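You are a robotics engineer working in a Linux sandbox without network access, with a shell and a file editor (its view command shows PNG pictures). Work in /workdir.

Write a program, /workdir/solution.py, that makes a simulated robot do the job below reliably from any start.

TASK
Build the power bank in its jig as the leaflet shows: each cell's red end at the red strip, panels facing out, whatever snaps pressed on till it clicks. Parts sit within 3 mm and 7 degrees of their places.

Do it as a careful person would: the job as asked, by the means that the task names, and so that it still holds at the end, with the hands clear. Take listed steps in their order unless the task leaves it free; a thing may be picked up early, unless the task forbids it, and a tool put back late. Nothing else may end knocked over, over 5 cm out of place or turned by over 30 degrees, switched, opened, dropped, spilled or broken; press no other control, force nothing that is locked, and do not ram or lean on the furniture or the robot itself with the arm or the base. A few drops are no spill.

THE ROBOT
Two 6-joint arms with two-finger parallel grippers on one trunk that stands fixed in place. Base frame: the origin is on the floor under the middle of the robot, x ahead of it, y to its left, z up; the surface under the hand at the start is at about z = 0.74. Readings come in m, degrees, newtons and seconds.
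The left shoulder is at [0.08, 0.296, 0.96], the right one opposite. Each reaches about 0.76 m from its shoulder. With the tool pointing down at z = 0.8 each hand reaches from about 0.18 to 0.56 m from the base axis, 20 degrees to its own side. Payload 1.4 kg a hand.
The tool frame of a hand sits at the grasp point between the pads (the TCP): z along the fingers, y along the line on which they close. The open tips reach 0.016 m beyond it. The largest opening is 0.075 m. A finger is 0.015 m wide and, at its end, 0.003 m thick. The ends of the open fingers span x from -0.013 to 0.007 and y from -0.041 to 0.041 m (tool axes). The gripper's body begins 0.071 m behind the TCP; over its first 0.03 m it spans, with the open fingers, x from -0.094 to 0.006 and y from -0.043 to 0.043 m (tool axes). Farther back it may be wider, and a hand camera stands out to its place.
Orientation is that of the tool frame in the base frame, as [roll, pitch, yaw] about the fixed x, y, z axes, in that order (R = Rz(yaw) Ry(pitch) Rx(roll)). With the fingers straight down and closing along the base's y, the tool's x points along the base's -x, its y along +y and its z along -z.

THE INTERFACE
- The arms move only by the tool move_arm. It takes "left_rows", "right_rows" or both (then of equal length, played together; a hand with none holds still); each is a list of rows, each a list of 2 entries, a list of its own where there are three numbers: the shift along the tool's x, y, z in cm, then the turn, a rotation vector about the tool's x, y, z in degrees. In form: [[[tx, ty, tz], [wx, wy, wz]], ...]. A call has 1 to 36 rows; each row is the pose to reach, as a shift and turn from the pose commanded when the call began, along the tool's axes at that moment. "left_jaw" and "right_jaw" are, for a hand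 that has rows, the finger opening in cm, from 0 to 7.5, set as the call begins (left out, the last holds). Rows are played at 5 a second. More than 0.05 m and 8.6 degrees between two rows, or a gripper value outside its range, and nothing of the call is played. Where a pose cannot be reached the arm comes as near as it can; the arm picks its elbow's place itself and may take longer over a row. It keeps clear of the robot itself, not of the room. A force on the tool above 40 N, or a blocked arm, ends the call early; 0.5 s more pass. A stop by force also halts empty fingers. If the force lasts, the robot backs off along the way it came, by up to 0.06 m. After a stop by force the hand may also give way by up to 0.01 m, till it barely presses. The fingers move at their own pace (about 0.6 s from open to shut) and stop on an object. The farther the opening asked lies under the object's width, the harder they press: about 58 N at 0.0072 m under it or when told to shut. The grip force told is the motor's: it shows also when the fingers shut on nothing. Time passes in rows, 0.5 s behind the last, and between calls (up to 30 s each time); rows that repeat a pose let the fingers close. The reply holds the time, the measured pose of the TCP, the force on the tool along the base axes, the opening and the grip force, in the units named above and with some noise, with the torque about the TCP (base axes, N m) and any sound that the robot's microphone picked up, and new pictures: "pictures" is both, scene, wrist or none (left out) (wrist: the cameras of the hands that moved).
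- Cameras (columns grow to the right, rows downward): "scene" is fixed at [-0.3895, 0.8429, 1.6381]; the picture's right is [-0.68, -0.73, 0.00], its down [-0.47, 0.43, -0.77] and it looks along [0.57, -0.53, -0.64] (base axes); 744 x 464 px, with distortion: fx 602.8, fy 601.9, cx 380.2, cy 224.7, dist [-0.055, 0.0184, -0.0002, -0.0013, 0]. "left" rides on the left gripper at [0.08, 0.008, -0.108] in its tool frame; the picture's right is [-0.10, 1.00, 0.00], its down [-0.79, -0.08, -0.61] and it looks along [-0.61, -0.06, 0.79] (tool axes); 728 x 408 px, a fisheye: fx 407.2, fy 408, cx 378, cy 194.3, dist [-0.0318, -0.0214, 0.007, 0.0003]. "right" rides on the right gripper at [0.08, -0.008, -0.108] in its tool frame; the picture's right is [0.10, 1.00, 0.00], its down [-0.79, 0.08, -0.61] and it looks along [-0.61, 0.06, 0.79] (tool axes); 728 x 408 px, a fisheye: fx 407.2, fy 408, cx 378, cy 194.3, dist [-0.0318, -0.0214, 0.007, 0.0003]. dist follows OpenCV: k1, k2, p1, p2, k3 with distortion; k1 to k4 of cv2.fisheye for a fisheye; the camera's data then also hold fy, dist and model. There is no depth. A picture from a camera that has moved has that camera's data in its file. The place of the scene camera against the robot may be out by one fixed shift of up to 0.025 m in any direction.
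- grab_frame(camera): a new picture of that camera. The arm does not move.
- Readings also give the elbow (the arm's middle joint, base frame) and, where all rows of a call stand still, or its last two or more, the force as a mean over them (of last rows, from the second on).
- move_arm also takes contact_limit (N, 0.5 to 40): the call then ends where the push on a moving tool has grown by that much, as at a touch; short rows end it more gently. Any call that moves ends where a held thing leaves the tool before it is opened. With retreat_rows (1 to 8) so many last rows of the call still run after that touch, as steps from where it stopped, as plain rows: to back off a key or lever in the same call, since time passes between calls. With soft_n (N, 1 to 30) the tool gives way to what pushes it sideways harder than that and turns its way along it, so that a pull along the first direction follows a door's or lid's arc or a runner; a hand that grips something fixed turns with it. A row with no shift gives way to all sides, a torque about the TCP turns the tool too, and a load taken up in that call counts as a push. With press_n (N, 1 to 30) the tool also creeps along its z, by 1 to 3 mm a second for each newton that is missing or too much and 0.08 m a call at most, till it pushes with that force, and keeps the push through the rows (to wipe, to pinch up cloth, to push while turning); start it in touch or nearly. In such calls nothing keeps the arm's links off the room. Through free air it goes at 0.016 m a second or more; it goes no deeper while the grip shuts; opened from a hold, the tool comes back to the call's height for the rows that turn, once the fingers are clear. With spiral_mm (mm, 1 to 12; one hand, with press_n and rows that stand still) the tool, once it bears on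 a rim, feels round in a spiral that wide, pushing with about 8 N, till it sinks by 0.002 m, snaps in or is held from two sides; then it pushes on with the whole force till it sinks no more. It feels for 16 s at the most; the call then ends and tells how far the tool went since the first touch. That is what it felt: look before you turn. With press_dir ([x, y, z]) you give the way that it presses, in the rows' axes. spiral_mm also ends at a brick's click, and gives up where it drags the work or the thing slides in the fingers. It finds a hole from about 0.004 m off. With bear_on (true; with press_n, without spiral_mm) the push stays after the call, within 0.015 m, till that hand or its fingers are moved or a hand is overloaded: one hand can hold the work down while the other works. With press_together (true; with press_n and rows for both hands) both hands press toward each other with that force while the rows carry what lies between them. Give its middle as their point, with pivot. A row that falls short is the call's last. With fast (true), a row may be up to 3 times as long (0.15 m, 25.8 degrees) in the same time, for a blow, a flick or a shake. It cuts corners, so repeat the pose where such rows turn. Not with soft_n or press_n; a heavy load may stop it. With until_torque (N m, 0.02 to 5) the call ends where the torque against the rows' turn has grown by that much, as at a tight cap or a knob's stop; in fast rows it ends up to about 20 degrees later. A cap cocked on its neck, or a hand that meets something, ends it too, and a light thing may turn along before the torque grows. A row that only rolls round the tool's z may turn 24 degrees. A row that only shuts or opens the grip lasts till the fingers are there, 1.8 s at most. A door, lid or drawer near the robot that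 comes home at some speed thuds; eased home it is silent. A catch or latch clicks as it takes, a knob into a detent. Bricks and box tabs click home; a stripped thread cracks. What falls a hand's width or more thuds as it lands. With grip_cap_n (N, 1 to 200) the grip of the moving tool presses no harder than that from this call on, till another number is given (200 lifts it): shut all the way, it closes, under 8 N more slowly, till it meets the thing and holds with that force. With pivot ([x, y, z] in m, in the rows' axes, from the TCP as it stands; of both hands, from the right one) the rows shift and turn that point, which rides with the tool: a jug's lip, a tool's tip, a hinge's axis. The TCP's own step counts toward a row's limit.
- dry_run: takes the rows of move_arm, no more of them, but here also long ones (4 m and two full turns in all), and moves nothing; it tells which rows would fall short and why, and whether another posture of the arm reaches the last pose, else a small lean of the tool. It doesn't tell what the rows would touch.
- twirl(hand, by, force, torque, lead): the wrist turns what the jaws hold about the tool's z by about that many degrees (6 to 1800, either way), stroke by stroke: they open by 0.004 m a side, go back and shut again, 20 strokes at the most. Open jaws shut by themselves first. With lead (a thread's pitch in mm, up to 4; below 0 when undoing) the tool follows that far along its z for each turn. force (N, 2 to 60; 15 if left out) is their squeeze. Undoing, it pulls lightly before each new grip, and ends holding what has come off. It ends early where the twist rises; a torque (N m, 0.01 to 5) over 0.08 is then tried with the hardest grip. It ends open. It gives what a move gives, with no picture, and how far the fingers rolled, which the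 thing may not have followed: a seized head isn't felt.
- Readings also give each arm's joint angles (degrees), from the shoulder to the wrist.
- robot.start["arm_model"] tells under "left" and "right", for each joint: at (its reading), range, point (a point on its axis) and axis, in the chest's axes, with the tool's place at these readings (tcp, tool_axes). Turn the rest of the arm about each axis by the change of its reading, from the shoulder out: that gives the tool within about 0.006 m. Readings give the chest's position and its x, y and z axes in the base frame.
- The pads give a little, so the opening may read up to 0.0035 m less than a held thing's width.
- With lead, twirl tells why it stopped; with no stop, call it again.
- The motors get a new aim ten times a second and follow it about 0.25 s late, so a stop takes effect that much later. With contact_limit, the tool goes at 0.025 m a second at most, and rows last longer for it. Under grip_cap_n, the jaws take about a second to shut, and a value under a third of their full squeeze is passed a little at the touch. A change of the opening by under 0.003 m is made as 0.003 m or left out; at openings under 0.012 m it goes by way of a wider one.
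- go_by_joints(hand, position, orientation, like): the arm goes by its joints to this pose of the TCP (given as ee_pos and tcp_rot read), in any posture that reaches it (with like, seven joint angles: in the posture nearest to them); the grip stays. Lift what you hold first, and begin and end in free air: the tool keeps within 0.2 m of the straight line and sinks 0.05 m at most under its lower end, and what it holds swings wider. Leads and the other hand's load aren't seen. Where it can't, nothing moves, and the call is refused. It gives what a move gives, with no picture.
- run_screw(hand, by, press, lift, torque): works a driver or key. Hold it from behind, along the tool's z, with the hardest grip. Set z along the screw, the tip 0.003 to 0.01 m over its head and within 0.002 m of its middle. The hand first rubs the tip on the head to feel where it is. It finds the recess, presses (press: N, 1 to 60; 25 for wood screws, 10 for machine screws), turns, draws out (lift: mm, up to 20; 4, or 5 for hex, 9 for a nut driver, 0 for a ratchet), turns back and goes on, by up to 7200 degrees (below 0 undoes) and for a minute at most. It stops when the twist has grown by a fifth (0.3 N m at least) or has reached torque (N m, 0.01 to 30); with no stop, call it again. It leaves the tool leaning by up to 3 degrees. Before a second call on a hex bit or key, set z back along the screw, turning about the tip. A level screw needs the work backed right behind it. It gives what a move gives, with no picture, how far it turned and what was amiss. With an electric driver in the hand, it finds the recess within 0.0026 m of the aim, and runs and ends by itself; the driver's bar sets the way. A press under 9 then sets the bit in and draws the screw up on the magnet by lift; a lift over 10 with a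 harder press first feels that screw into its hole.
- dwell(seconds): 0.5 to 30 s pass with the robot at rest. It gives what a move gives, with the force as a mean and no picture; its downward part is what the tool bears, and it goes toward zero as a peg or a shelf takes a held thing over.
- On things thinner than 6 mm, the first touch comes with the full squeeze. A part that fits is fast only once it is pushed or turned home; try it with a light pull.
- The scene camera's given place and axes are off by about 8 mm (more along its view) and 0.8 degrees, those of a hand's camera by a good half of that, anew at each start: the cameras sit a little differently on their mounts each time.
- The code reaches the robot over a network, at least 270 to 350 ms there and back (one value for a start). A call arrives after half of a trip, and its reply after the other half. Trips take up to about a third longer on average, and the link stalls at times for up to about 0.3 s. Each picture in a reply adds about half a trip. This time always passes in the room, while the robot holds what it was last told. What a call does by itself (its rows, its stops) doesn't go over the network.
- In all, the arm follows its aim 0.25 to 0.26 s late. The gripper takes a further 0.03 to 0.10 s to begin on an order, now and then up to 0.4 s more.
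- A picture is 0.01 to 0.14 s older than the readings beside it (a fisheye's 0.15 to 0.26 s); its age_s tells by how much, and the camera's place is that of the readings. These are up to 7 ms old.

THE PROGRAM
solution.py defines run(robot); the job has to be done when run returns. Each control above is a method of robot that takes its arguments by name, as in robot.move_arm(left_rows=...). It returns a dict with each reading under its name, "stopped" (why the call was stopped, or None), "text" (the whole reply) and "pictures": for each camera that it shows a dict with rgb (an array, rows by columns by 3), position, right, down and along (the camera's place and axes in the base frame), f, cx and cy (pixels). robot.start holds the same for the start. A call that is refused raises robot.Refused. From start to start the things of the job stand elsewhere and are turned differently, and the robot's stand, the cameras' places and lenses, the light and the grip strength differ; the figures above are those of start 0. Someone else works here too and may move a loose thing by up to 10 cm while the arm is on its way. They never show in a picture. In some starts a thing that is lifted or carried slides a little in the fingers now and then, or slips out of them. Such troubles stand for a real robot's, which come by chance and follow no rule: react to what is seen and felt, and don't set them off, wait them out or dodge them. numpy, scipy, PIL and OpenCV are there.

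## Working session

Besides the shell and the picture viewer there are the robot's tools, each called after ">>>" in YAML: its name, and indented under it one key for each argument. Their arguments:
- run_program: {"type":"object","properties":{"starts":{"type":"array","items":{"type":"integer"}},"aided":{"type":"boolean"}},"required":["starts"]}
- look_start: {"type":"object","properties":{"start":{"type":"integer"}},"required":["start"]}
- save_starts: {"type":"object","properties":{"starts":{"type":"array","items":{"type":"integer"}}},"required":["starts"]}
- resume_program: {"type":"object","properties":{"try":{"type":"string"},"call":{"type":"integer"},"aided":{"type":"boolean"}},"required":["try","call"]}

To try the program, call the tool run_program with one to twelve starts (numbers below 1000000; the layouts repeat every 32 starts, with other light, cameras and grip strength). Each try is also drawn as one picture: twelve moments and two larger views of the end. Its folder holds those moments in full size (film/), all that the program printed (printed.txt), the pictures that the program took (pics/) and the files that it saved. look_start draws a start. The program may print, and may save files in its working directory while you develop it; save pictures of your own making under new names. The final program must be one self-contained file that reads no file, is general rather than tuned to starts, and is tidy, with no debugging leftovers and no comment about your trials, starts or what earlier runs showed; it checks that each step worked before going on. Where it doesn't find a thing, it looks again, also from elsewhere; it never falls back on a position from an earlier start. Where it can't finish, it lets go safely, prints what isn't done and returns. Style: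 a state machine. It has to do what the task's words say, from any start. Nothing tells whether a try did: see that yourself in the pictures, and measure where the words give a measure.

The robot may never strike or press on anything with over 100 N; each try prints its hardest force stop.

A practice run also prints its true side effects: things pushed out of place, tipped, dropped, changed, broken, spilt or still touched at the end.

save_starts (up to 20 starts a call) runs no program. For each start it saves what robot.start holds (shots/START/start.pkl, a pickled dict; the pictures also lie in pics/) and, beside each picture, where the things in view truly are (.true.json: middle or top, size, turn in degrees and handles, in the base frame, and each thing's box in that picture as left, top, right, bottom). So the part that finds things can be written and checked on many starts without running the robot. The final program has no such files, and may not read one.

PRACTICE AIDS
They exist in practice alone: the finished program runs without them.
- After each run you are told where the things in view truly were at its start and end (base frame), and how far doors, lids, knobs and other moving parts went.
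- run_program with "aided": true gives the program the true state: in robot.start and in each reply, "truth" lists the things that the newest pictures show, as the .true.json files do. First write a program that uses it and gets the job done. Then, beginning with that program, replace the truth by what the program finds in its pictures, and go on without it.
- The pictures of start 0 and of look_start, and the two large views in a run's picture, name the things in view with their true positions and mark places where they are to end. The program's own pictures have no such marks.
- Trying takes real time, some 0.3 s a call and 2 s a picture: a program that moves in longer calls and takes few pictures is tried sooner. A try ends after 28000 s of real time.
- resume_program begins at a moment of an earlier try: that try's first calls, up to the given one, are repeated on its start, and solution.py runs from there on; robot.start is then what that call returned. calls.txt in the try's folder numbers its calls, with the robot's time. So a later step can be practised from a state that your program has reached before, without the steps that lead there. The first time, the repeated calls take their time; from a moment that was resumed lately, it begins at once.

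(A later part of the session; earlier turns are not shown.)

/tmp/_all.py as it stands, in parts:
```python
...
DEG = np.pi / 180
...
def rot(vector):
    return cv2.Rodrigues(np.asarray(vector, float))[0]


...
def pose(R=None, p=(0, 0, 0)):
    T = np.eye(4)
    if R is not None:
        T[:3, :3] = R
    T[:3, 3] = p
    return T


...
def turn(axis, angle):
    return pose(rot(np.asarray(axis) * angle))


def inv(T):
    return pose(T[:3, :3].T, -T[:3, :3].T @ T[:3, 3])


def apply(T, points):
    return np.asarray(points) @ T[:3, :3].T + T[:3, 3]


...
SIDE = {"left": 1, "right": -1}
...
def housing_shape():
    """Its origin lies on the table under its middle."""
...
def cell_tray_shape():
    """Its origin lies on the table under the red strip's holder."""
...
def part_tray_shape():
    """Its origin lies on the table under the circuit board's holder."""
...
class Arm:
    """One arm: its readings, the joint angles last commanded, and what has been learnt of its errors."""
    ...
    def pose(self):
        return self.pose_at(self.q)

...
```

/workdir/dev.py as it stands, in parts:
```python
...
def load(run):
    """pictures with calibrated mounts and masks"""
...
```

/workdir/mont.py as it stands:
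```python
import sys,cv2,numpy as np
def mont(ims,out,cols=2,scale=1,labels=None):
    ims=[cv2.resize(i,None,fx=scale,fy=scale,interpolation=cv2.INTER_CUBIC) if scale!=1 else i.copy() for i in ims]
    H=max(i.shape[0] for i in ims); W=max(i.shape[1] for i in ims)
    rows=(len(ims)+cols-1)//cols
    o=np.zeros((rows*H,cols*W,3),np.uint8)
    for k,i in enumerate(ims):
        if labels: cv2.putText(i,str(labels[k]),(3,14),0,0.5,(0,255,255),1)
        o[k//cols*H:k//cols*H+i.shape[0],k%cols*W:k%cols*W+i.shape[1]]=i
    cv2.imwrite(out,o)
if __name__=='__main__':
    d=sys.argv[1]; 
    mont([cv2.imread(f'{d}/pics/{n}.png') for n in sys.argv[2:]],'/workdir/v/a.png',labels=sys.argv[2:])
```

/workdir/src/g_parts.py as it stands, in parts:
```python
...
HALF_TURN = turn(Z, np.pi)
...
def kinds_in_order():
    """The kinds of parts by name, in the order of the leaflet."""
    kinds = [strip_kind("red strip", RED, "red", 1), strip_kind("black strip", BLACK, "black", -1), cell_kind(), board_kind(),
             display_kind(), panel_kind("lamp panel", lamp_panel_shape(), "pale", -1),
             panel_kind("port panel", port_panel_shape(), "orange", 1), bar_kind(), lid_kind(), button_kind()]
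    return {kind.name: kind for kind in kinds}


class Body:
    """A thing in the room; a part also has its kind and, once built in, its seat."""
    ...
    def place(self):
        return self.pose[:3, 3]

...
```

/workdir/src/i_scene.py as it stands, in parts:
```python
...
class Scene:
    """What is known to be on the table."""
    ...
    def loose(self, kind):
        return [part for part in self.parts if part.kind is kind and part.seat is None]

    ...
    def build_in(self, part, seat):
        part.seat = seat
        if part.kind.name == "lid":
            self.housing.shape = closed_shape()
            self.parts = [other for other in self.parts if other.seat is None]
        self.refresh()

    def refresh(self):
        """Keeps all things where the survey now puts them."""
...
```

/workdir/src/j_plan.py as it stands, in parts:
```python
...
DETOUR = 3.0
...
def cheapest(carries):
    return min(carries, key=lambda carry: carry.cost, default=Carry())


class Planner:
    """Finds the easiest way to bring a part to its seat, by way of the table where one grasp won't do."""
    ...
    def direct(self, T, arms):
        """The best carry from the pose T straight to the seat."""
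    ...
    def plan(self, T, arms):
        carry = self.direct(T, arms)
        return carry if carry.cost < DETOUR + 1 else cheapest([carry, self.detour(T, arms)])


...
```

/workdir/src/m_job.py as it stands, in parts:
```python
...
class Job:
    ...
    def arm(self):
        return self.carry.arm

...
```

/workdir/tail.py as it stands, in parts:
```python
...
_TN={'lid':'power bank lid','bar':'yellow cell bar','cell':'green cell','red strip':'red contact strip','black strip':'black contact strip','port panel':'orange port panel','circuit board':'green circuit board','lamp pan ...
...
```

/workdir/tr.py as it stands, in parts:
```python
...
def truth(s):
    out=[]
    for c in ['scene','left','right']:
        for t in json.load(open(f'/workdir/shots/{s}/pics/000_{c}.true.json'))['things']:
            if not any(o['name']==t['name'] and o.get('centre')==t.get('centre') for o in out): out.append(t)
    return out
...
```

```bash
cd /workdir && cat src/m_job.py
```

```text
# ---------------------------------------------------------------- the job

# Where each hand looks from: x, distance from the middle line, z, turn outward, lean, opening.
LOOKOUTS = [(0.27, 0.39, 0.97, 24, -5, WIDE), (0.24, 0.26, 0.95, -10, -20, 0.045), (0.36, 0.18, 0.97, -10, -3, 0),
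            (0.44, 0.18, 0.93, -3, 25, 0), (0.40, 0.50, 0.95, -20, 8, 0)]
SEARCH_GRID = [np.array([x, y, TABLE_Z]) for x in (0.27, 0.44, 0.61) for y in np.arange(-0.54, 0.64, 0.195)]
MOST_SETBACKS = 10          # with any one part
HOPS = 5                    # between two looks at the seat
IN_PADS = np.array([1, 0, 1, 0, 1, 0])      # the motions that flat pads leave to a part
GRASP_DOUBT = spread([1.8, 0.2, 1.3], [0.3, 1.5, 0.25])
SLIDE_DOUBT = spread([5, 0.2, 5], [0.3, 10, 0.25])


def lookout(arm, x, y, z, yaw, pitch):
    return pose(pointing(yaw * arm.side, pitch), (x, y * arm.side, z))


def parking(arm):
    return lookout(arm, 0.22, 0.52, 0.97, 35, 0)


def hover(T, height):
    """A pose from which the hand comes straight down on T, or along its fingers where it leans sideways."""
    return shift(*unit(Z - T[2, 1] * T[:3, 1]) * height) @ T


class Job:
    """The state machine: each state is a method that gives the next one."""

    def __init__(self, robot):
        self.rig, self.kinds = Rig(robot), kinds_in_order()
        self.scene = Scene(self.rig.arms)
        self.todo = [(kind, seat) for kind in self.kinds.values() for seat in kind.seats]
        self.active = self.part = self.carry = self.last_seen = None
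        self.frame = self.goal = self.taken = self.hunch = None
        self.setbacks, self.rounds, self.glances = 0, 0, []

    def run(self, state):
        while state:
            try:
                state = state()
            except Halted:
                state = self.setback(self.recover)

    # ------------------------------------------------------------ helpers

    @property
    def kind(self):
        return self.todo[0][0]

    @property
    def seat(self):
        return self.todo[0][1]

    @property
    def arm(self):
        return self.carry.arm

    @property
    def floor(self):
        """The height above which the hands may move freely."""
        held = [arm.holding for arm in self.rig.arms]
        tops = [apply(body.pose, body.shape.corners)[:, 2].max() for body in self.scene.bodies() if body not in held]
        return max(tops + [TABLE_Z + 45 * MM]) + 15 * MM

    def setback(self, state):
        """Goes on with that state, unless too much has gone wrong with this part."""
        self.setbacks += 1
        if self.setbacks <= MOST_SETBACKS:
            return state
        return self.give_up if self.setbacks <= MOST_SETBACKS + 3 else self.report

    def planner(self, part):
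        return Planner(self.scene, part, self.seat)

    def shun(self):
        """Makes the present grasp less likely to be chosen again."""
        self.part.shunned.append((self.arm, self.carry.index))

    def lose(self):
        """Forgets a part that is not where it was thought to be."""
        self.last_seen = self.part.place
        self.scene.parts.remove(self.part)
        self.part = None
        return self.setback(self.search)

    def travel(self, arm, T, jaw=None, look=False, margin=0.0):
        """Takes one hand to T, over all things, while the other keeps out of its way."""
        if self.active not in (None, arm):
            self.park()
        self.active, arm.bias, arm.jaw = arm, np.zeros(3), jaw or arm.opening
        T = shift(*off_plate(hand_points(T, arm.jaw))) @ T
        if arm.adrift:
            self.rig.play(arm, self.rig.line(arm, arm.pose_at(self.rig.raised(arm, arm.aim, self.floor)), 0.01))
            self.rig.jump(arm, arm.aim)
        path = self.rig.route(arm, T, self.floor + margin)
        return self.rig.play(arm, path + path[-1:] * 2, jaw, look)

    def park(self):
        if self.active:
            self.travel(self.active, parking(self.active), margin=0.03)
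        self.active = None

    def look_at(self, point, distance=0.11):
        """A picture of that point, if a hand can get there."""
        arm, T = vantage(self.scene, self.rig.arms, point, distance)
        if arm:
            view = self.travel(arm, T, WIDE, True)
            self.scene.sight_fixtures(view)
            return view

    def gripping(self, arm):
        """Whether the fingers are as far apart as the grasp should keep them."""
        width, askew = self.kind.grasps.widths[self.carry.index], 10 * MM * abs(self.carry.pick[2, 1])
        return -2.2 * MM - 0.05 * width < arm.opening - width < 0.2 * MM + 0.05 * width + askew

    def gauge(self, view):
        """Finds how the part sits in the fingers. Since things behind it may mislead, a change has to suit
        the picture before as well; and since the hand shades the part, no shading is expected."""
        arm, shape, flat = view.arm, self.part.shape, np.zeros(3)
        self.part.pose = arm.held
        present, taken = inv(arm.grasp @ arm.mount), inv(self.taken @ arm.mount)
        others = self.scene.around(view, self.part)
        self.glances = self.glances[-1:] + [(view, others)]
        near = fit_shape(view, shape, taken, carried(GRASP_DOUBT, self.taken), flat, others)
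        choices = [(present, 1.1), (between(present, near.T, 2)[0], 1.07), (near.T, 1.0)]
        if near.score < 0.5 and len(self.glances) > 1:
            slid = fit_shape(view, shape, taken, carried(SLIDE_DOUBT, self.taken), flat, others).T
            if shape.distance(apply(inv(arm.mount @ slid), PAD_POINTS)).min() < 0:
                choices.append((slid, 0.6))
        best = np.argmax([trust * sum(0.05 + support(picture, shape, T, flat, behind) for picture, behind in self.glances)
                          for T, trust in choices])
        arm.grasp = inv(arm.mount @ choices[best][0])
        if best == 3:
            self.taken = self.taken @ from_twist(to_twist(inv(self.taken) @ arm.grasp) * IN_PADS)
        self.part.pose = arm.held

    def measure(self, view):
        """Fits the held part and the housing to one picture; gives whether the housing showed."""
        scene = self.scene
        self.gauge(view)
        frame = scene.sight(view, scene.housing)
        if frame is not None:
            self.frame = frame
        return frame is not None

    def tool_at(self, offset=(0, 0, 0, 0)):
        """The tool's pose that holds the part in its seat, moved by an offset (x, y, z, turn) in the housing's axes."""
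        seat = shift(*self.goal[:3, 3] + offset[:3]) @ turn(Z, offset[3]) @ pose(self.goal[:3, :3])
        return self.frame @ seat @ self.arm.grasp

    def landing(self):
        """By how much the foot of the held part is off its seat (x, y, z, turn), in the housing's axes."""
        held, foot = inv(self.frame) @ self.arm.held, self.kind.shape.bounds[0] * Z
        return np.r_[apply(held, foot) - apply(self.goal, foot), wrap(heading(held) - heading(self.goal))]

    def let_go(self):
        """Opens the fingers as far as there is room, and lifts them clear."""
        rig, arm = self.rig, self.active
        rig.relax(arm)
        shut = arm.opening
        jaws = shut + np.array([12, 9, 6.5, 4.8, 3.6]) * MM
        room = clearance(hand_points(np.tile(arm.pose, (len(jaws), 1, 1)), jaws), self.scene.bodies(arm.holding))
        jaw = jaws[(room >= min(room[-1] - 0.1 * MM, 1.5 * MM)).argmax()]
        for extra in 0, 3 * MM:
            rig.grip(arm, jaw + extra)
            if arm.opening > shut + 2 * MM:
                break
        arm.holding = None
        rig.play(arm, rig.line(arm, hover(arm.pose, 22 * MM), 5 * MM))

    def note_released(self, T):
        self.part.pose, self.part.cov = T, spread(2, 4)
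        self.part.pin(self.arm, self.arm.q)

    # ------------------------------------------------------------ states

    def overview(self):
        """Both hands look over the table; their cameras are gauged on the fingers, and all things are found."""
        rig, scene, views = self.rig, self.scene, []
        for arm in sorted(rig.arms, key=lambda arm: -abs(arm.pose[1, 3])):
            rig.jump(arm, arm.joints_for(parking(arm)))
        for arm in rig.arms:
            own = []
            for *spot, jaw in LOOKOUTS:
                path = rig.line(arm, shift(x=-0.01 * self.setbacks) @ lookout(arm, *spot), 0.035)
                own.append(rig.play(arm, path + path[-1:] * 2, jaw, True))
                own[-1].hidden[:] = 0
            rig.play(arm, rig.line(arm, parking(arm), 0.035))
            arm.mount = find_mount(arm.hand, [(view, view.opening) for view in own[:2]])[0]
            arm.wood = wood_colour([view.mask_fingers() for view in own])
            views += own
        scene.find_housing(views)
        if not scene.housing:
            return self.setback(self.overview)
        scene.find_leaflet(views)
        scene.take_stock(views, self.kinds)
        return self.choose

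    def choose(self):
        """Picks the part, the hand and the grasp for the leaflet's next step."""
        if not self.todo:
            return self.finish
        planners, arms = [self.planner(part) for part in self.scene.loose(self.kind)], self.rig.arms
        if not planners:
            return self.setback(self.search)
        carries = [planner.direct(planner.part.pose, arms) for planner in planners]
        if cheapest(carries).cost > DETOUR + 1:
            carries = [planner.plan(planner.part.pose, arms) for planner in planners]
        self.carry = cheapest(carries)
        self.part = planners[carries.index(self.carry)].part
        return self.inspect if np.isfinite(self.carry.cost) else self.lose()

    def search(self):
        """Looks for a part of the next kind: where one was last seen, round that place, then all over the table."""
        scene, views = self.scene, []
        centre = scene.housing.place if self.last_seen is None else np.r_[self.last_seen[:2], TABLE_Z]
        near = [centre + 0.07 * way for way in (0 * X, -X, Y, X, -Y)] if self.last_seen is not None else []
        known = len(scene.loose(self.kind))
        for point in near + sorted(SEARCH_GRID, key=lambda point: norm(point - centre)):
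            view = self.look_at(point, 0.12 + 0.01 * (self.setbacks % 3))
            if view:
                views = views[-2:] + [view]
                scene.find(views, self.kind)
            if len(scene.loose(self.kind)) > known:
                scene.ground(scene.parts[-1])
                break
        return self.choose

    def inspect(self):
        """Looks at the part from just above, and plans the grasp anew on what it sees."""
        part, scene = self.part, self.scene
        for _ in range(3):
            arm, planned = self.arm, self.carry.pick
            view = self.travel(arm, hover(planned, 35 * MM + 0.25 * part.kind.size.max()), WIDE, True)
            scene.sight_fixtures(view)
            if not scene.reexamine(view, part):
                view = self.look_at(part.place)
                if not (view and scene.reexamine(view, part)):
                    return self.lose()
            for other in scene.parts:
                if other is not part and other.seat is None and other.distance(part.place) < 0.05:
                    scene.examine(view, other, 2)
            planner = self.planner(part)
            carry = planner.plan(part.pose, [arm])
            if carry.cost > self.carry.cost + 2:
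                carry = planner.plan(part.pose, self.rig.arms)
            if not np.isfinite(carry.cost):
                return self.setback(self.choose)
            self.carry, moved = carry, to_twist(inv(planned) @ carry.pick)
            if carry.arm is arm and norm(moved[:3]) < 0.025 and norm(moved[3:]) < 22 * DEG:
                break
        return self.take

    def take(self):
        """Comes down over the part, shuts the fingers, makes sure that they hold it, and lifts it."""
        rig, arm, part, carry = self.rig, self.arm, self.part, self.carry
        self.travel(arm, hover(carry.pick, 26 * MM), carry.opening)
        rig.settle(arm, hover(carry.pick, 14 * MM), PAD, 1 * MM, 2.5 * MM, 3, 4 * MM)
        rig.settle(arm, carry.pick, PAD, 0.8 * MM, 0.8 * MM, 5)
        miss = to_twist(inv(carry.pick) @ arm.pose)
        rig.grip(arm, 0)
        if not self.gripping(arm):
            rig.grip(arm, carry.opening)
            rig.play(arm, rig.line(arm, hover(arm.pose, 24 * MM), 5 * MM))
            self.shun()
            return self.setback(self.choose)
        arm.holding, part.anchor = part, None
        arm.grasp = self.taken = part.kind.grasps.poses[carry.index] @ from_twist(miss * IN_PADS)
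        self.frame, self.goal = self.scene.housing.pose, inv(self.scene.housing.pose) @ carry.goal
        self.hunch, self.rounds, self.glances = None, 0, []
        path = rig.line(arm, hover(arm.pose, 24 * MM), 4 * MM) + rig.line(arm, hover(arm.pose, 45 * MM))[-1:] * 3
        self.gauge(rig.play(arm, path, look=True))
        return self.bring if carry.final else self.put_down

    def put_down(self):
        """Lays the part on the table, to take it another way."""
        arm = self.arm
        tool = self.carry.goal @ arm.grasp
        self.travel(arm, shift(z=14 * MM) @ tool)
        self.rig.hop(arm, tool, 11 * MM, -7 * MM)
        self.note_released(arm.held)
        self.let_go()
        self.setbacks += 0.5
        return self.choose

    def put_aside(self):
        """Gives up a grasp with which the part would not go in."""
        goal = self.planner(self.part).aside(self.arm) if self.kind.stands else None
        if goal is None:
            return self.bring if self.carry.final else self.put_down
        self.shun()
        self.carry.goal, self.carry.final = goal, False
        return self.put_down

    def bring(self):
        """Holds the part over its seat, and sees both in one picture."""
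        arm, entry = self.arm, self.kind.guides.entry
        seen = self.measure(self.travel(arm, self.tool_at((0, 0, entry + 14 * MM, 0)), look=True))
        if arm.empty:
            return self.setback(self.recover)
        if not seen:
            asides = np.array([self.tool_at((x, y, entry + 30 * MM, 0)) for x, y in ((0, -0.075), (0.04, -0.075), (0, 0.06))])
            asides = asides[np.isfinite(reach_costs(arm, asides))]
            if any(self.measure(self.travel(arm, aside, look=True)) for aside in asides) or len(asides):
                self.travel(arm, self.tool_at((0, 0, entry + 14 * MM, 0)))
        if not self.hunch:
            ray = unit(apply(inv(self.frame), (arm.pose @ arm.mount)[:3, 3]) - self.goal[:3, 3])
            self.hunch = Hunch(self.kind, ray, (0.5 if seen else 1.0) * MM)
        grasp = arm.grasp
        self.rig.settle(arm, self.tool_at((0, 0, entry + 6 * MM, 0)), inv(grasp)[:3, 3], 0.8 * MM, 2.5 * MM, 3)
        self.measure(self.rig.look(arm))
        return self.insert if np.abs(apply(inv(grasp) @ arm.grasp, PAD) - PAD).max() < 3 * MM else self.setback(self.bring)

    def insert(self):
        """Sets the part down lightly where its seat most likely is, till it goes in; presses it on if it snaps."""
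        rig, arm, guides, clicks = self.rig, self.arm, self.kind.guides, self.rig.clicks
        bottom = min(guides.home - 2.5 * MM, guides.entry - 12 * MM)
        for _ in range(HOPS):
            offset = self.hunch.best() * [1, 1, 0, 1]
            rig.hop(arm, self.tool_at(offset), guides.entry + 7 * MM, bottom)
            landing = self.landing()
            chance = self.hunch.landed(landing)
            if guides.snap != "held" and chance > 0.8:
                if landing[2] > guides.home + 2 * MM:
                    rig.hop(arm, self.tool_at(offset), bottom, bottom - 5 * MM)
                return self.release
            if guides.snap == "held" and (chance > 0.3 / (1 + self.rounds) ** 2 or rig.clicks > clicks):
                if rig.clicks > clicks or rig.press(arm, apply(inv(arm.grasp), self.kind.shape.bounds[0] * Z)):
                    return self.release
                self.hunch.refused(landing)
                break
            arm.bias = arm.bias + 0.33 * self.frame[:3, :3] @ ((offset - landing)[:3] * [1, 1, 0])
        self.rounds += 1
        self.setbacks += 0.5
        return self.bring if self.rounds % 5 else self.setback(self.put_aside)

    def release(self):
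        self.note_released(self.frame @ self.goal)
        self.let_go()
        return {"held": self.tick_off, "tapped": self.tap, "": self.check}[self.kind.guides.snap]

    def tap(self):
        """Presses the part home with the shut fingertips."""
        rig, arm = self.rig, self.arm
        T, tip = fingertips_on(arm, apply(self.frame @ self.seat, self.kind.shape.bounds[1] * Z))
        self.travel(arm, shift(z=16 * MM) @ T, 0)
        rig.settle(arm, shift(z=7 * MM) @ T, tip, 0.8 * MM, 2.5 * MM, 3)
        rig.hop(arm, T, 4 * MM, -7 * MM)
        clicked = rig.press(arm, tip)
        rig.play(arm, rig.line(arm, shift(z=20 * MM) @ T, 8 * MM))
        return self.tick_off if clicked else self.check

    def check(self):
        """Looks whether the part lies in its seat."""
        part, scene = self.part, self.scene
        for distance in 0.0, 0.08:
            view = (self.look_at(part.place, distance) if distance else
                    self.travel(self.arm, hover(self.tool_at(), 50 * MM), WIDE, True))
            frame = scene.sight(view, scene.housing) if view else None
            if frame is None:
                continue
            part.pose, part.cov = frame @ self.goal, spread([1.5, 1.5, 3], 3)
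            if scene.examine(view, part)[0] > FAIR:
                off = to_twist(inv(frame @ self.goal) @ part.pose)
                ray = unit(apply(inv(part.pose), view.camera[:3, 3]))
                off[:3] -= ray * np.clip(ray @ off[:3], -2.5 * MM, 2.5 * MM)
                off[3:] -= 0 if part.kind.axle is None else part.kind.axle * (part.kind.axle @ off[3:])
                if norm(off[:3]) < 2.2 * MM and norm(off[3:]) < 5 * DEG:
                    self.rounds += 1
                    return self.setback(self.tap) if self.kind.guides.snap and self.rounds < 3 else self.tick_off
        return self.setback(self.choose)

    def tick_off(self):
        self.scene.build_in(self.part, self.seat)
        self.todo.pop(0)
        self.part = self.last_seen = None
        self.setbacks = 0
        return self.choose

    def recover(self):
        """Sorts things out after a move that ended early."""
        arm = self.active
        if not self.scene.housing:
            return self.overview
        if not (arm and arm.holding):
            if self.part and self.carry.arm:
                self.shun()
            return self.choose
        self.part.pose = arm.held
        self.rig.play(arm, [arm.aim] * 4)
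        if arm.empty:
            arm.holding = None
            return self.lose()
        self.rounds += 1
        return self.put_aside if self.rounds > 1 else self.bring if self.carry.final else self.put_down

    def give_up(self):
        """Lays down what the hand holds, and takes the hands away."""
        arm = self.active
        if arm and arm.holding:
            goal = self.planner(self.part).aside(arm)
            if goal is not None:
                self.travel(arm, shift(z=14 * MM) @ goal @ arm.grasp)
                self.rig.hop(arm, goal @ arm.grasp, 11 * MM, -7 * MM)
            self.let_go()
        return self.finish

    def finish(self):
        self.park()
        return self.report

    def report(self):
        if self.todo:
            print("Not done:", ", ".join(kind.name for kind, _ in self.todo))
        else:
            print("The power bank is built.")


def run(robot):
    job = Job(robot)
    job.run(job.overview)
```

```bash
cd /workdir && cat tail.py trace.py build.py; cat tfind.py; cat off.py
```

```text
# ================= development shim
import pickle as _pk, time as _time, os as _os, io as _io, sys as _sys
np.set_printoptions(precision=3, suppress=True, linewidth=170)
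_U=np.r_[[1e3]*3,[1/DEG]*3]
_KNOWN=('ee_pos','tcp_rot','contact_force','ft_torque','width','gripper_force','joint angles','elbow','mean force','chest','joints allow','stops so far')
_TN={'lid':'power bank lid','bar':'yellow cell bar','cell':'green cell','red strip':'red contact strip','black strip':'black contact strip','port panel':'orange port panel','circuit board':'green circuit board','lamp panel':'white lamp panel','display':'charge display','button':'red lamp button'}
class _Dev:
    n=0; log=None; lines=[]; truth=[]; job=None; last=None
def _say(*a):
    _Dev.lines.append(f'[{_Dev.n}] '+' '.join(map(str,a)))
    with open('trace.txt','a') as f: f.write(_Dev.lines[-1]+'\n')
def _v(x,d=1): return ' '.join(f'{v:.{d}f}' for v in np.ravel(x))
class _Robot:
    def __init__(s,robot): s._r=robot; s.start=robot.start; s.Refused=robot.Refused; _Dev.log=[]
    def __getattr__(s,name):
        def f(**k):
            r=getattr(s._r,name)(**k); _Dev.n+=1; _Dev.last=r; r['wall']=_time.time()
            _Dev.log.append((name,k,{**r,'pictures':{c:{a:b for a,b in p.items() if a!='rgb'} for c,p in (r.get('pictures') or {}).items()}}))
            if r.get('truth'): _Dev.truth=r['truth']
            x=[l for l in r['text'].split('\n') if not l.startswith('t:') and not any(w in l.split(':')[0] for w in _KNOWN) and 'picture' not in l and l.strip()]
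            if x: _say('   !!',' / '.join(x)[:300])
            return r
        return f
class _P(_pk.Pickler):
    def persistent_id(s,o):
        if isinstance(o,_Robot): return ('robot',)
        if isinstance(o,Kind): return ('kind',o.name)
        if isinstance(o,type) and globals().get(o.__name__) is o and o.__module__==Job.__module__: return ('cls',o.__name__)
        if isinstance(o,View) and not any(o is g[0] for g in getattr(_Dev.job,'glances',[])): return ('none',)
    def reducer_override(s,o):
        if type(o).__module__==Job.__module__ and not isinstance(o,type) and not callable(o): return (_os.path.basename.__call__ and __import__('copyreg').__newobj__ and __import__('copyreg')._reconstructor,(type(o),object,None),o.__dict__)
        return NotImplemented
class _UP(_pk.Unpickler):
    def persistent_load(s,p):
        return s.robot if p[0]=='robot' else s.kinds[p[1]] if p[0]=='kind' else globals()[p[1]] if p[0]=='cls' else None
def _dump(job,state):
    _os.makedirs('st',exist_ok=True)
    with open(f'st/{_Dev.n:04d}_{state}.pkl','wb') as f: _P(f).dump(job)
def _load(path,robot=None):
    u=_UP(open(path,'rb')); u.robot=robot; u.kinds=kinds_in_order(); return u.load()
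def _true(part):
    c=[t for t in _Dev.truth if t['name']==_TN[part.kind.name]]
    if not c: return ''
    t=min(c,key=lambda t:norm(part.place-t['centre']))
    return f"true {_v(np.array(t['centre'])*1e3,0)} y{t['yaw']:.0f} t{t['tilt']} (est {_v(part.place*1e3)})"
def _wrap(cls,name,after):
    old=getattr(cls,name,None)
    if old is None: return
    def new(self,*a,**k):
        r=old(self,*a,**k); after(self,r,*a,**k); return r
    new.__name__=name; setattr(cls,name,new)
def _state(name):
    old=getattr(Job,name)
    def new(self):
        _dump(self,name); t=_time.process_time(); r=old(self); _report(self,name,r,_time.process_time()-t); return r
    new.__name__=name; setattr(Job,name,new)
#TRACE
def run(robot):
    rb=_Robot(robot)
    try:
        if _RESUME:
            job=_load(_RESUME,rb); _Dev.n=int(_os.path.basename(_RESUME)[:4]); state=getattr(job,_os.path.basename(_RESUME)[5:-4])
        else:
            job=Job(rb); state=job.overview
        _Dev.job=job; _setup(job); job.run(state)
    finally:
        _pk.dump(_Dev.log,open('log.pkl','wb'))
def _report(job,name,nxt,dt):
    c=job.carry; nx=nxt and nxt.__name__
    if name=='overview': _say('overview',_v(job.scene.housing.place*1e3),'trays',len(job.scene.trays),'missing',[k.name for k in job.kinds.values() if job.scene.missing(k)],f'{dt:.0f}s')
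    elif name in('choose','inspect') and nx in('inspect','take'):
        G=job.part.kind.grasps.poses[c.index]
        _say(name.upper() if name=='choose' else name,job.part.kind.name,c.arm.hand,f'cost {c.cost:.1f}','final' if c.final else 'DETOUR','roll',round(np.arcsin(c.pick[2,1])/DEG),'pitch',round(np.arcsin(-c.pick[2,0])/DEG),'at',_v(G[:3,3]*1e3,0),'open',_v(c.opening*1e3),_true(job.part) if name=='inspect' else f"t={_Dev.last['t']:.0f}",f'{dt:.0f}s')
    elif name=='tick_off': _say('DONE',len(job.todo),'left')
    elif (name,nx) not in (('take','bring'),('take','put_down'),('put_down','choose'),('bring','insert'),('insert','release'),('release','tap'),('release','check'),('release','tick_off'),('tap','tick_off'),('check','tick_off'),('choose','finish'),('finish','report'),('report',None)):
        _say('** %s -> %s'%(name,nx),'setbacks',job.setbacks,_true(job.part) if job.part else '')
_wrap(Rig,'settle',lambda s,r,arm,T,*a,**k:_say('  settle',_v(r*1e3),'bias',_v(arm.bias*1e3)))
_wrap(Rig,'grip',lambda s,r,arm,jaw:_say('  grip',_v(jaw*1e3),'->',_v(arm.opening*1e3),'F',_Dev.last[arm.hand+'_gripper_force']))
_wrap(Rig,'press',lambda s,r,arm,point:_say('  press',r,_v(_Dev.job.landing()*_U[[0,1,2,3]]) if arm.holding else ''))
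_wrap(Hunch,'landed',lambda s,r,l:_say('  hop',_v(s.last[:2]*1e3),'->',_v(l*_U[:4]),f'p={r:.2f} mean',_v(s.weights@s.offsets*_U[:4]),'F',_Dev.last[_Dev.job.arm.hand+'_contact_force']))
_ex=Scene.examine
def _examine(s,view,part,mm=1.0):
    T=part.pose; r=_ex(s,view,part,mm); j=_Dev.job; by=_sys._getframe(1).f_code.co_name
    if by in('reexamine','check'): _say('  '+by,_v(r,2),'d',_v(to_twist(inv(T)@part.pose)*_U),_true(part) if by=='check' else '')
    return r
Scene.examine=_examine
_fs=fit_shape
def fit_shape(picture,shape,prior,cov,*a,**k):
    f=_fs(picture,shape,prior,cov,*a,**k); j=_Dev.job
    if j and j.carry and _sys._getframe(1).f_code.co_name in('gauge','sight'):
        _say('    fit','housing' if shape is j.scene.housing.shape else 'part' if j.part and shape is j.part.shape else 'tray',f'{f.score:.2f} n{f.count} d',_v(to_twist(inv(prior)@f.T)*_U))
    return f
_wrap(Job,'measure',lambda j,r,view:_say('  measure',r,_v(j.landing()*_U[:4]),_true(j.part)))
_g=Job.gauge
def _gauge(j,view):
    g=view.arm.grasp; _g(j,view); _say('   gauge d',_v(to_twist(g@inv(view.arm.grasp))*_U),_true(j.part) if _sys._getframe(1).f_code.co_name=='take' else '')
Job.gauge=_gauge
_hb=Hunch.best
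def _best(s):
    s.last=_hb(s); return s.last
Hunch.best=_best
_hi=Halted.__init__
def _halted(s,*a): _hi(s,*a); _say('** HALTED',str(a[0])[:150])
Halted.__init__=_halted
for _n in 'overview choose search inspect take put_down put_aside bring insert release tap check tick_off recover give_up finish report'.split(): _state(_n)
def _setup(job):
    if _STOP: job.todo=job.todo[:_STOP]
import sys,glob
a=dict(x.split('=') for x in sys.argv[1:])
s=''.join(open(f).read() for f in sorted(glob.glob('/workdir/src/*.py')))
if 'final' not in a:
    r=a.get('resume'); r=r and glob.glob(f'/workdir/runs/{r}*.pkl')[0]
    s+=open('/workdir/tail.py').read().replace('#TRACE',f"_RESUME={r!r}; _STOP={a.get('stop',0)}\n"+open('/workdir/trace.py').read()+(open(a['extra']).read() if 'extra' in a else ''))
    if r: print(r)
open('/workdir/solution.py','w').write(s); compile(s,'solution.py','exec')
from off import *
import dev
def one(run):
    j=state(run,0,'overview') if glob.glob(f'runs/{run}/st/0000_overview.pkl') else None
    arms,Vs,tr=dev.ovviews(run)
    for v in Vs: v.__class__=View
    for a in arms.values(): a.__class__=Arm
    S=Scene(list(arms.values())); K=kinds_in_order(); t0=time.time()
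    S.find_housing(Vs); S.find_leaflet(Vs); S.take_stock(Vs,K); out=[]
    for p in S.parts:
        d=min([(norm(p.place-x['centre']),x['yaw']) for x in tr if x['name']==_TN[p.kind.name]] or [(9,0)])
        flip='F' if p.kind.name in('lid','port panel','circuit board','lamp panel') and abs(wrap(heading(p.pose)-d[1]*DEG))>.5 else ''
        out.append(f"{p.kind.name[:4]}{d[0]*1e3:.0f}{flip}")
    print(run,f'{time.time()-t0:.0f}s',' '.join(out),'MISSING',[k.name for k in K.values() if S.missing(k)],flush=True)
from off import _TN
if __name__=='__main__':
    for r in sys.argv[1:]: one(dev.OV[int(r)])
# offline access to a run's states and pictures
import sys,glob,pickle,json,os,time
from show import picfiles
_src=''.join(open(f).read() for f in sorted(glob.glob('/workdir/src/*.py')))
open('/tmp/_all.py','w').write(_src); exec(compile(_src,'/tmp/_all.py','exec'),globals())
_t=open('/workdir/tail.py').read(); exec(_t[:_t.index('#TRACE')],globals())
from dev import overlay
from functools import lru_cache
@lru_cache(8)
def log(run): 
    L=pickle.load(open(f'/workdir/runs/{run}/log.pkl','rb'))
    try: off=int(open(f'/workdir/runs/{run}/off.txt').read())
    except Exception: off=0
    return {n+1+off:l for n,l in enumerate(L)},picfiles(run)[0]
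def state(run,call,name=''):
    F=[f for f in sorted(glob.glob(f'/workdir/runs/{run}/st/*{name}.pkl'),key=lambda f:(os.path.basename(f)[:4],os.path.getmtime(f))) if int(os.path.basename(f)[:4])<=call]
    return _load(F[-1])
def view_of(job,run,call):
    L,P=log(run); r=L[call][2]; (h,p),=r['pictures'].items()
    for a in job.rig.arms: a.read(r)
    arm=[a for a in job.rig.arms if a.hand==h][0]
    _Dev.truth=r.get('truth') or []
    return View(arm,{**p,'rgb':cv2.imread(P[call])[...,::-1]}).mask_fingers()
def draw(view,items,s=3,crop=True,gain=1.3,pad=25):
    return overlay(view,[visible_edges(view,sh,T,view.up,ot).pixels for sh,T,ot in items],s,crop,gain,pad=pad)
def save(ims,path='/workdir/v/a.png',cols=3):
    H=max(i.shape[0] for i in ims); rows=[np.hstack([np.pad(i,((0,H-i.shape[0]),(0,4),(0,0))) for i in ims[k:k+cols]]) for k in range(0,len(ims),cols)]
    W=max(r.shape[1] for r in rows); cv2.imwrite(path,np.vstack([np.pad(r,((0,4),(0,W-r.shape[1]),(0,0))) for r in rows]))
V=_v; U=_U; true=_true; Dev=_Dev
```

```bash
cd /workdir && (python3 tfind.py 0 1 2 3 4 5 & python3 tfind.py 6 7 8 9 10 11; wait); cat tplan.py; cat tr.py; grep -n "OV=" dev.py
```

```text
009_start17 40s lid5 bar8 bar6 cell3 cell2 cell3 cell5 cell4 cell7 red 3 blac3 port5 circ3 lamp3 disp2 butt3 MISSING []
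009_start1 42s lid3 bar3 bar3 cell3 cell3 cell2 cell3 cell3 cell4 red 3 blac3 port3 circ3 lamp4 disp2 butt2 MISSING []
009_start20 48s lid4 bar4 bar6 cell1 cell2 cell3 cell1 cell2 cell2 red 2 blac2 port3 circ4 lamp5 disp5 butt4 MISSING []
009_start2 47s lid4 bar5 bar5 cell2 cell2 cell2 cell3 cell3 cell4 red 3 blac2 port5 circ3 lamp4 disp4 butt3 MISSING []
009_start24 43s lid5 bar10 bar7 cell4 cell3 cell3 cell3 cell3 cell8 red 3 blac3 port9 circ5 lamp5 disp5 butt5 MISSING []
009_start6 49s lid3 bar3 bar3 cell2 cell2 cell2 cell2 cell3 cell3 red 2 blac5 port2 circ1 lamp3 disp1 butt2 MISSING []
009_start9 39s lid3 bar3 bar7 cell1 cell2 cell3 cell4 cell2 cell3 red 2 blac6 port3 circ2 lamp2 disp0 butt3 MISSING []
009_start30 47s lid3 bar4 bar4 cell2 cell2 cell0 cell2 cell1 cell2 red 1 blac1 port2 circ2 lamp3 disp2 butt6 MISSING []
009_start13 44s lid4 bar2 bar2 cell4 cell4 cell4 cell4 cell3 cell4 red 5 blac5 port2 circ2 lamp2 disp1 butt3 MISSING []
007_start0 44s lid5 bar4 bar7 cell5 cell5 cell4 cell4 cell3 cell4 red 3 blac4 port8 circ4 lamp3 butt5 MISSING ['display']
007_start25 41s lid5 bar4 bar5 cell4 cell4 cell5 cell4 cell5 cell5 red 3 blac3 port7 circ6 lamp4 butt5 MISSING ['display']
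009_start16 43s lid5 bar4 bar4 cell5 cell6 cell6 cell7 cell5 cell7 red 6 blac6 port6 circ1 lamp3 disp2 butt2 MISSING []
from tfind import *
from tr import truth
ST=pickle.load(open('shots/0/start.pkl','rb'))
def tpose(t): return pose(rot(Z*t['yaw']*DEG),t['centre'])
def scene(s,hxy):
    arms=[Arm(h,ST) for h in SIDE]; S=Scene(arms); S.housing=Body(housing_shape(),pose(rot(-Z*np.pi/2),(*hxy,.74))); S.refresh()
    for t in truth(s):
        for k in K:
            if TN[k]==t['name']: S.parts.append(Body(K[k].shape,tpose(t),K[k])); S.parts[-1].t=t
    g=lambda k:[p for p in S.parts if p.kind is K[k]]
    for k,sh,d in (('red',cell_tray_shape(),0),('board',part_tray_shape(),0)):
        if g(k): T=g(k)[0].pose.copy(); T[2,3]=.74; S.trays.append(Body(sh,T))
    return S,g
if __name__=='__main__':
    for s in range(32):
        T=truth(s); g=lambda n:[(*np.round(t['centre'][:2],2).tolist(),int(t['yaw'])) for t in T if t['name']==n]
        print(s,'red',g('red contact strip'),'board',g('green circuit board'),'lid',g('power bank lid'),g('power bank shell'))
import json,glob,pickle,numpy as np
def truth(s):
    out=[]
    for c in ['scene','left','right']:
        for t in json.load(open(f'/workdir/shots/{s}/pics/000_{c}.true.json'))['things']:
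            if not any(o['name']==t['name'] and o.get('centre')==t.get('centre') for o in out): out.append(t)
    return out
if __name__=='__main__':
    import collections
    keys=set()
    by=collections.defaultdict(list)
    for s in range(32):
        for t in truth(s):
            keys|=set(t)
            by[t['name']].append((s,t))
    print(keys)
    for n,l in by.items():
        print('==',n,len(l),l[0][1]['size'])
        if n=='green cell': continue
        print(' | '.join(f"{s}: {t['centre'][0]:.3f} {t['centre'][1]:.3f} {t['centre'][2]:.3f} y{t['yaw']:.0f} t{t['tilt']}" for s,t in l))
93:OV=[f'009_start{s}' for s in (1,2,6,9,13,16,17,20,24,30)]+['007_start0','007_start25']
```

```bash
cd /workdir && python3 - <<'E'
from tr import truth
T=truth(0)
for t in T: print({k:v for k,v in t.items() if k!='box'})
E
cat treach.py; grep -n "def ovviews" -A22 dev.py
```

```text
{'name': 'black contact strip', 'centre': [0.54, 0.417, 0.757], 'size': [0.14, 0.004, 0.018], 'yaw': -80.0, 'tilt': 0, 'foot_top_z': [0.748, 0.766]}
{'name': 'red contact strip', 'centre': [0.585, 0.425, 0.757], 'size': [0.14, 0.004, 0.018], 'yaw': -80.0, 'tilt': 0, 'foot_top_z': [0.748, 0.766]}
{'name': 'white lamp panel', 'centre': [0.316, -0.075, 0.76], 'size': [0.004, 0.06, 0.025], 'yaw': -101.0, 'tilt': 0, 'foot_top_z': [0.748, 0.773]}
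{'name': 'orange port panel', 'centre': [0.307, -0.124, 0.76], 'size': [0.004, 0.06, 0.025], 'yaw': -101.0, 'tilt': 0, 'foot_top_z': [0.748, 0.773]}
{'name': 'green circuit board', 'centre': [0.294, -0.188, 0.761], 'size': [0.034, 0.048, 0.01], 'yaw': -101.0, 'tilt': 0, 'foot_top_z': [0.756, 0.766]}
{'name': 'green cell', 'centre': [0.26, 0.55, 0.749], 'size': [0.018, 0.065, 0.018], 'yaw': 141.0, 'tilt': 0, 'foot_top_z': [0.74, 0.758]}
{'name': 'green cell', 'centre': [0.475, 0.566, 0.754], 'size': [0.018, 0.065, 0.018], 'yaw': 21.0, 'tilt': 15, 'foot_top_z': [0.738, 0.77]}
{'name': 'green cell', 'centre': [0.459, 0.456, 0.759], 'size': [0.018, 0.065, 0.018], 'yaw': -91.0, 'tilt': 108, 'foot_top_z': [0.746, 0.772]}
{'name': 'green cell', 'centre': [0.471, 0.381, 0.758], 'size': [0.018, 0.065, 0.018], 'yaw': -80.0, 'tilt': 0, 'foot_top_z': [0.749, 0.767]}
{'name': 'green cell', 'centre': [0.493, 0.335, 0.759], 'size': [0.018, 0.065, 0.018], 'yaw': -76.0, 'tilt': 27, 'foot_top_z': [0.745, 0.772]}
{'name': 'green cell', 'centre': [0.274, 0.142, 0.749], 'size': [0.018, 0.065, 0.018], 'yaw': -65.0, 'tilt': 0, 'foot_top_z': [0.74, 0.758]}
{'name': 'charge display', 'centre': [0.576, -0.205, 0.747], 'size': [0.014, 0.027, 0.014], 'yaw': 156.0, 'tilt': 0, 'foot_top_z': [0.74, 0.754]}
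{'name': 'yellow cell bar', 'centre': [0.367, -0.207, 0.758], 'size': [0.16, 0.012, 0.005], 'yaw': -101.0, 'tilt': 0, 'foot_top_z': [0.756, 0.761]}
{'name': 'yellow cell bar', 'centre': [0.414, -0.217, 0.758], 'size': [0.16, 0.012, 0.005], 'yaw': -101.0, 'tilt': 0, 'foot_top_z': [0.756, 0.761]}
{'name': 'power bank lid', 'centre': [0.547, 0.034, 0.762], 'size': [0.216, 0.08, 0.044], 'yaw': -99.0, 'tilt': 0, 'foot_top_z': [0.74, 0.783]}
{'name': 'red lamp button', 'centre': [0.371, -0.338, 0.753], 'size': [0.015, 0.015, 0.011], 'yaw': 13.0, 'tilt': 0, 'foot_top_z': [0.748, 0.759]}
from tplan import *
KN={0:(.42,.09),1:(.47,.09),2:(.47,.04),6:(.52,.04),9:(.52,.04),13:(.47,-.01),16:(.42,-.01),17:(.47,-.01),20:(.52,.09),24:(.42,.09),25:(.42,-.01),30:(.42,.09)}
def hguess(s):
    if s in KN: return KN[s]
    T=truth(s); g=lambda n:[t['centre'] for t in T if t['name']==n][0]
    r,b,l=g('red contact strip'),g('green circuit board'),g('power bank lid')
    x=min(np.median([r[0]-.11,b[0]+.005,l[0]-.115]),l[0]-.095); y=np.median([r[1]-.31,b[1]+.31,l[1]])
    return min((.42,.47,.52),key=lambda v:abs(v-x)),min((-.01,.04,.09),key=lambda v:abs(v-y))
def desc(pl,c,T):
    if not np.isfinite(c.cost):
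        return 'X'+''.join(a.hand[0] for a in pl.arms if np.isfinite(pl.seating[a]).any())
    G=pl.kind.grasps.poses[c.index]; roll=abs(np.arcsin(c.pick[2,1]))/DEG
    return f'{c.arm.hand[0]}{c.cost:.0f}'+(f'r{roll:.0f}' if roll>1 else '')
if __name__=='__main__':
  for s in map(int,sys.argv[1:]):
    S,g=scene(s,hguess(s)); o=[]; t=time.time()
    for k in ['red','black','cell','board','display','lamp','port','bar','lid','button']:
        l=[]
        for p,seat in zip(g(k),K[k].seats):
            pl=Planner(S,p,seat)
            if k=='cell' and (p.t['tilt'] or 1): l.append(''.join(a.hand[0] for a in pl.arms if np.isfinite(pl.seating[a]).any()))
            else: l.append(desc(pl,pl.direct(p.pose,pl.arms),p.pose))
            p.seat=seat; S.refresh()
        o.append(k[:3]+' '+','.join(l))
    print(s,hguess(s),' '.join(o),f'{time.time()-t:.0f}s',flush=True)
76:def ovviews(run):
77-    """arms with calibrated mounts, and the overview views of a data run"""
78-    L=pickle.load(open(f'/workdir/runs/{run}/log.pkl','rb')); arms={h:Arm(h,L[0]) for h in SIDE}; views=[]; tr=[]
79-    for r in L:
80-        if 'left_ee_pos' in r:
81-            for a in arms.values(): a.read(r)
82-        tag=r.get('tag','start')
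83-        for c,p in (r.get('pictures') or {}).items():
84-            if c in SIDE and (tag.startswith('ov') or tag in('start','jaw 7.5','jaw 4.5')): v=View(arms[c],p); v.tag=tag; views.append(v)
85-        if tag.startswith('ov') or tag=='start':
86-            for t in r.get('truth') or []:
87-                if not any(o['name']==t['name'] and norm(np.array(o['centre'])-t['centre'])<.008 for o in tr): tr.append(t)
88-    for h,a in arms.items():
89-        a.mount,a.mscore=find_mount(h,[(v,v.opening) for v in views if v.arm is a and v.opening>0.04])
90-    V=[v.mask_fingers() for v in views if v.tag.startswith('ov')]
91-    for a in arms.values(): a.wood=wood_colour([v for v in V if v.arm is a])
92-    return arms,V,tr
93-OV=[f'009_start{s}' for s in (1,2,6,9,13,16,17,20,24,30)]+['007_start0','007_start25']
94-
95-PAL=np.array([(90,70,50),(0,255,0),(0,80,255),(255,0,0),(255,255,0),(255,140,0),(255,255,255),(0,0,0)],np.uint8)
96-def huepic(v):
97-    im=PAL[hue_map(v)]; im[v.hidden>0]=(80,80,110); return im[::-1,::-1,::-1]
```

```bash
cd /workdir && cat > tplan.py <<'E'
from off import *
from off import _TN
from tr import truth
ST=pickle.load(open('shots/0/start.pkl','rb'))
K=kinds_in_order()
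KN={0:(.42,.09),1:(.47,.09),2:(.47,.04),6:(.52,.04),9:(.52,.04),13:(.47,-.01),16:(.42,-.01),17:(.47,-.01),20:(.52,.09),24:(.42,.09),25:(.42,-.01),30:(.42,.09)}
def hguess(s):
    if s in KN: return KN[s]
    T=truth(s); g=lambda n:[t['centre'] for t in T if t['name']==n][0]
    r,b,l=g('red contact strip'),g('green circuit board'),g('power bank lid')
    x=min(np.median([r[0]-.11,b[0]+.005,l[0]-.115]),l[0]-.095); y=np.median([r[1]-.31,b[1]+.31,l[1]])
    return min((.42,.47,.52),key=lambda v:abs(v-x)),min((-.01,.04,.09),key=lambda v:abs(v-y))
def tpose(t,k):
    T=pose(rot(Z*t['yaw']*DEG),t['centre'])
    if k in('display','button') and t['tilt']>60: T=T@turn(Y,np.pi/2)
    return T
def scene(s):
    arms=[Arm(h,ST) for h in SIDE]; S=Scene(arms); S.housing=Body(housing_shape(),pose(rot(-Z*np.pi/2),(*hguess(s),.74))); S.refresh()
    for t in truth(s):
        for k in K:
            if _TN[k]==t['name']: S.parts.append(Body(K[k].shape,tpose(t,k),K[k])); S.parts[-1].t=t
    for k,sh in (('red strip',cell_tray_shape()),('circuit board',part_tray_shape())):
        g=S.loose(K[k])
        if g:
            T=g[0].pose.copy(); T[2,3]=.74
            if k=='red strip':
                b=S.loose(K['black strip'])
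                if b and apply(inv(T),b[0].place)[1]>0: T=T@HALF_TURN
            S.trays.append(Body(sh,T))
    return S
if __name__=='__main__':
  for s in map(int,sys.argv[1:]):
    S=scene(s); o=[]; t0=time.time()
    for k,kind in K.items():
        l=[]
        for seat in kind.seats:
            pls=[Planner(S,p,seat) for p in S.loose(kind)]
            if not pls: l.append('?'); continue
            cs=[pl.direct(pl.part.pose,pl.arms) for pl in pls]
            if cheapest(cs).cost>DETOUR+1: cs=[pl.plan(pl.part.pose,pl.arms) for pl in pls]
            c=cheapest(cs); p=pls[cs.index(c)].part
            if np.isfinite(c.cost):
                roll=abs(np.arcsin(c.pick[2,1]))/DEG
                l.append(f'{c.arm.hand[0]}{c.cost:.0f}'+('' if c.final else 'D')+(f'r{roll:.0f}' if roll>1 else ''))
            else: l.append(f'XXX({p.place[0]:.2f},{p.place[1]:.2f})')
            S.build_in(p,seat)
        o.append(k[:3]+' '+','.join(l))
    print(s,hguess(s),' '.join(o),f'{time.time()-t0:.0f}s',flush=True)
E
(nohup python3 tplan.py $(seq 0 31) > tplan.out 2>&1 &); sleep 100; cat tplan.out; python3 build.py
```

```text
0 (0.42, 0.09) red l0r5 bla l0 cel l1,l1,l1,l1,l1,l4D cir r1 dis r1 lam l0 por r0 bar r0,r1 lid l0r10 but r2r5 11s
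1 (0.47, 0.09) red l0r5 bla l0 cel l1,l1,l1,l1r5,l2r5,l4D cir r1 dis r1 lam l0r5 por r0 bar r1,r2 lid l1r15 but l0 9s
2 (0.47, 0.04) red l0r5 bla l0 cel l1,l1r5,l2,l4r10,l4D,l4D cir r1 dis r0 lam l3r20 por r0 bar r0,r1r10 lid l1r15 but XXX(0.66,-0.33) 11s
3 (0.42, -0.01) red l0 bla l0 cel l1,l1,l1,l1,l1r5,l4D cir r1 dis r0 lam r1 por r0 bar r0,r0 lid r2r20 but r0 10s
4 (0.42, 0.04) red l0 bla l0 cel l1,l1,l1,l1,l4D,l4Dr5 cir r1 dis r2 lam l1r5 por r0 bar r0,r0 lid l1r20 but r1 11s
5 (0.47, 0.09) red l0 bla l0 cel l1,l1,l1,l1,l1r5,l4D cir r1 dis r1 lam l2r20 por r0 bar r1,r2r5 lid l1r10 but r2 9s
6 (0.52, 0.04) red l1r15 bla l0r5 cel l1,l1,l1,l4D,l4Dr5,l5D cir r1 dis r1 lam l3r20 por r1 bar r2r5,r4r15 lid l10r50 but r2r10 15s
7 (0.52, 0.09) red l2r25 bla l1r15 cel l1,l1,l1r5,l4D,l4D,l4D cir r2 dis l1 lam l0r5 por r1 bar r2,r5Dr5 lid l1r20 but XXX(0.77,-0.23) 15s
```

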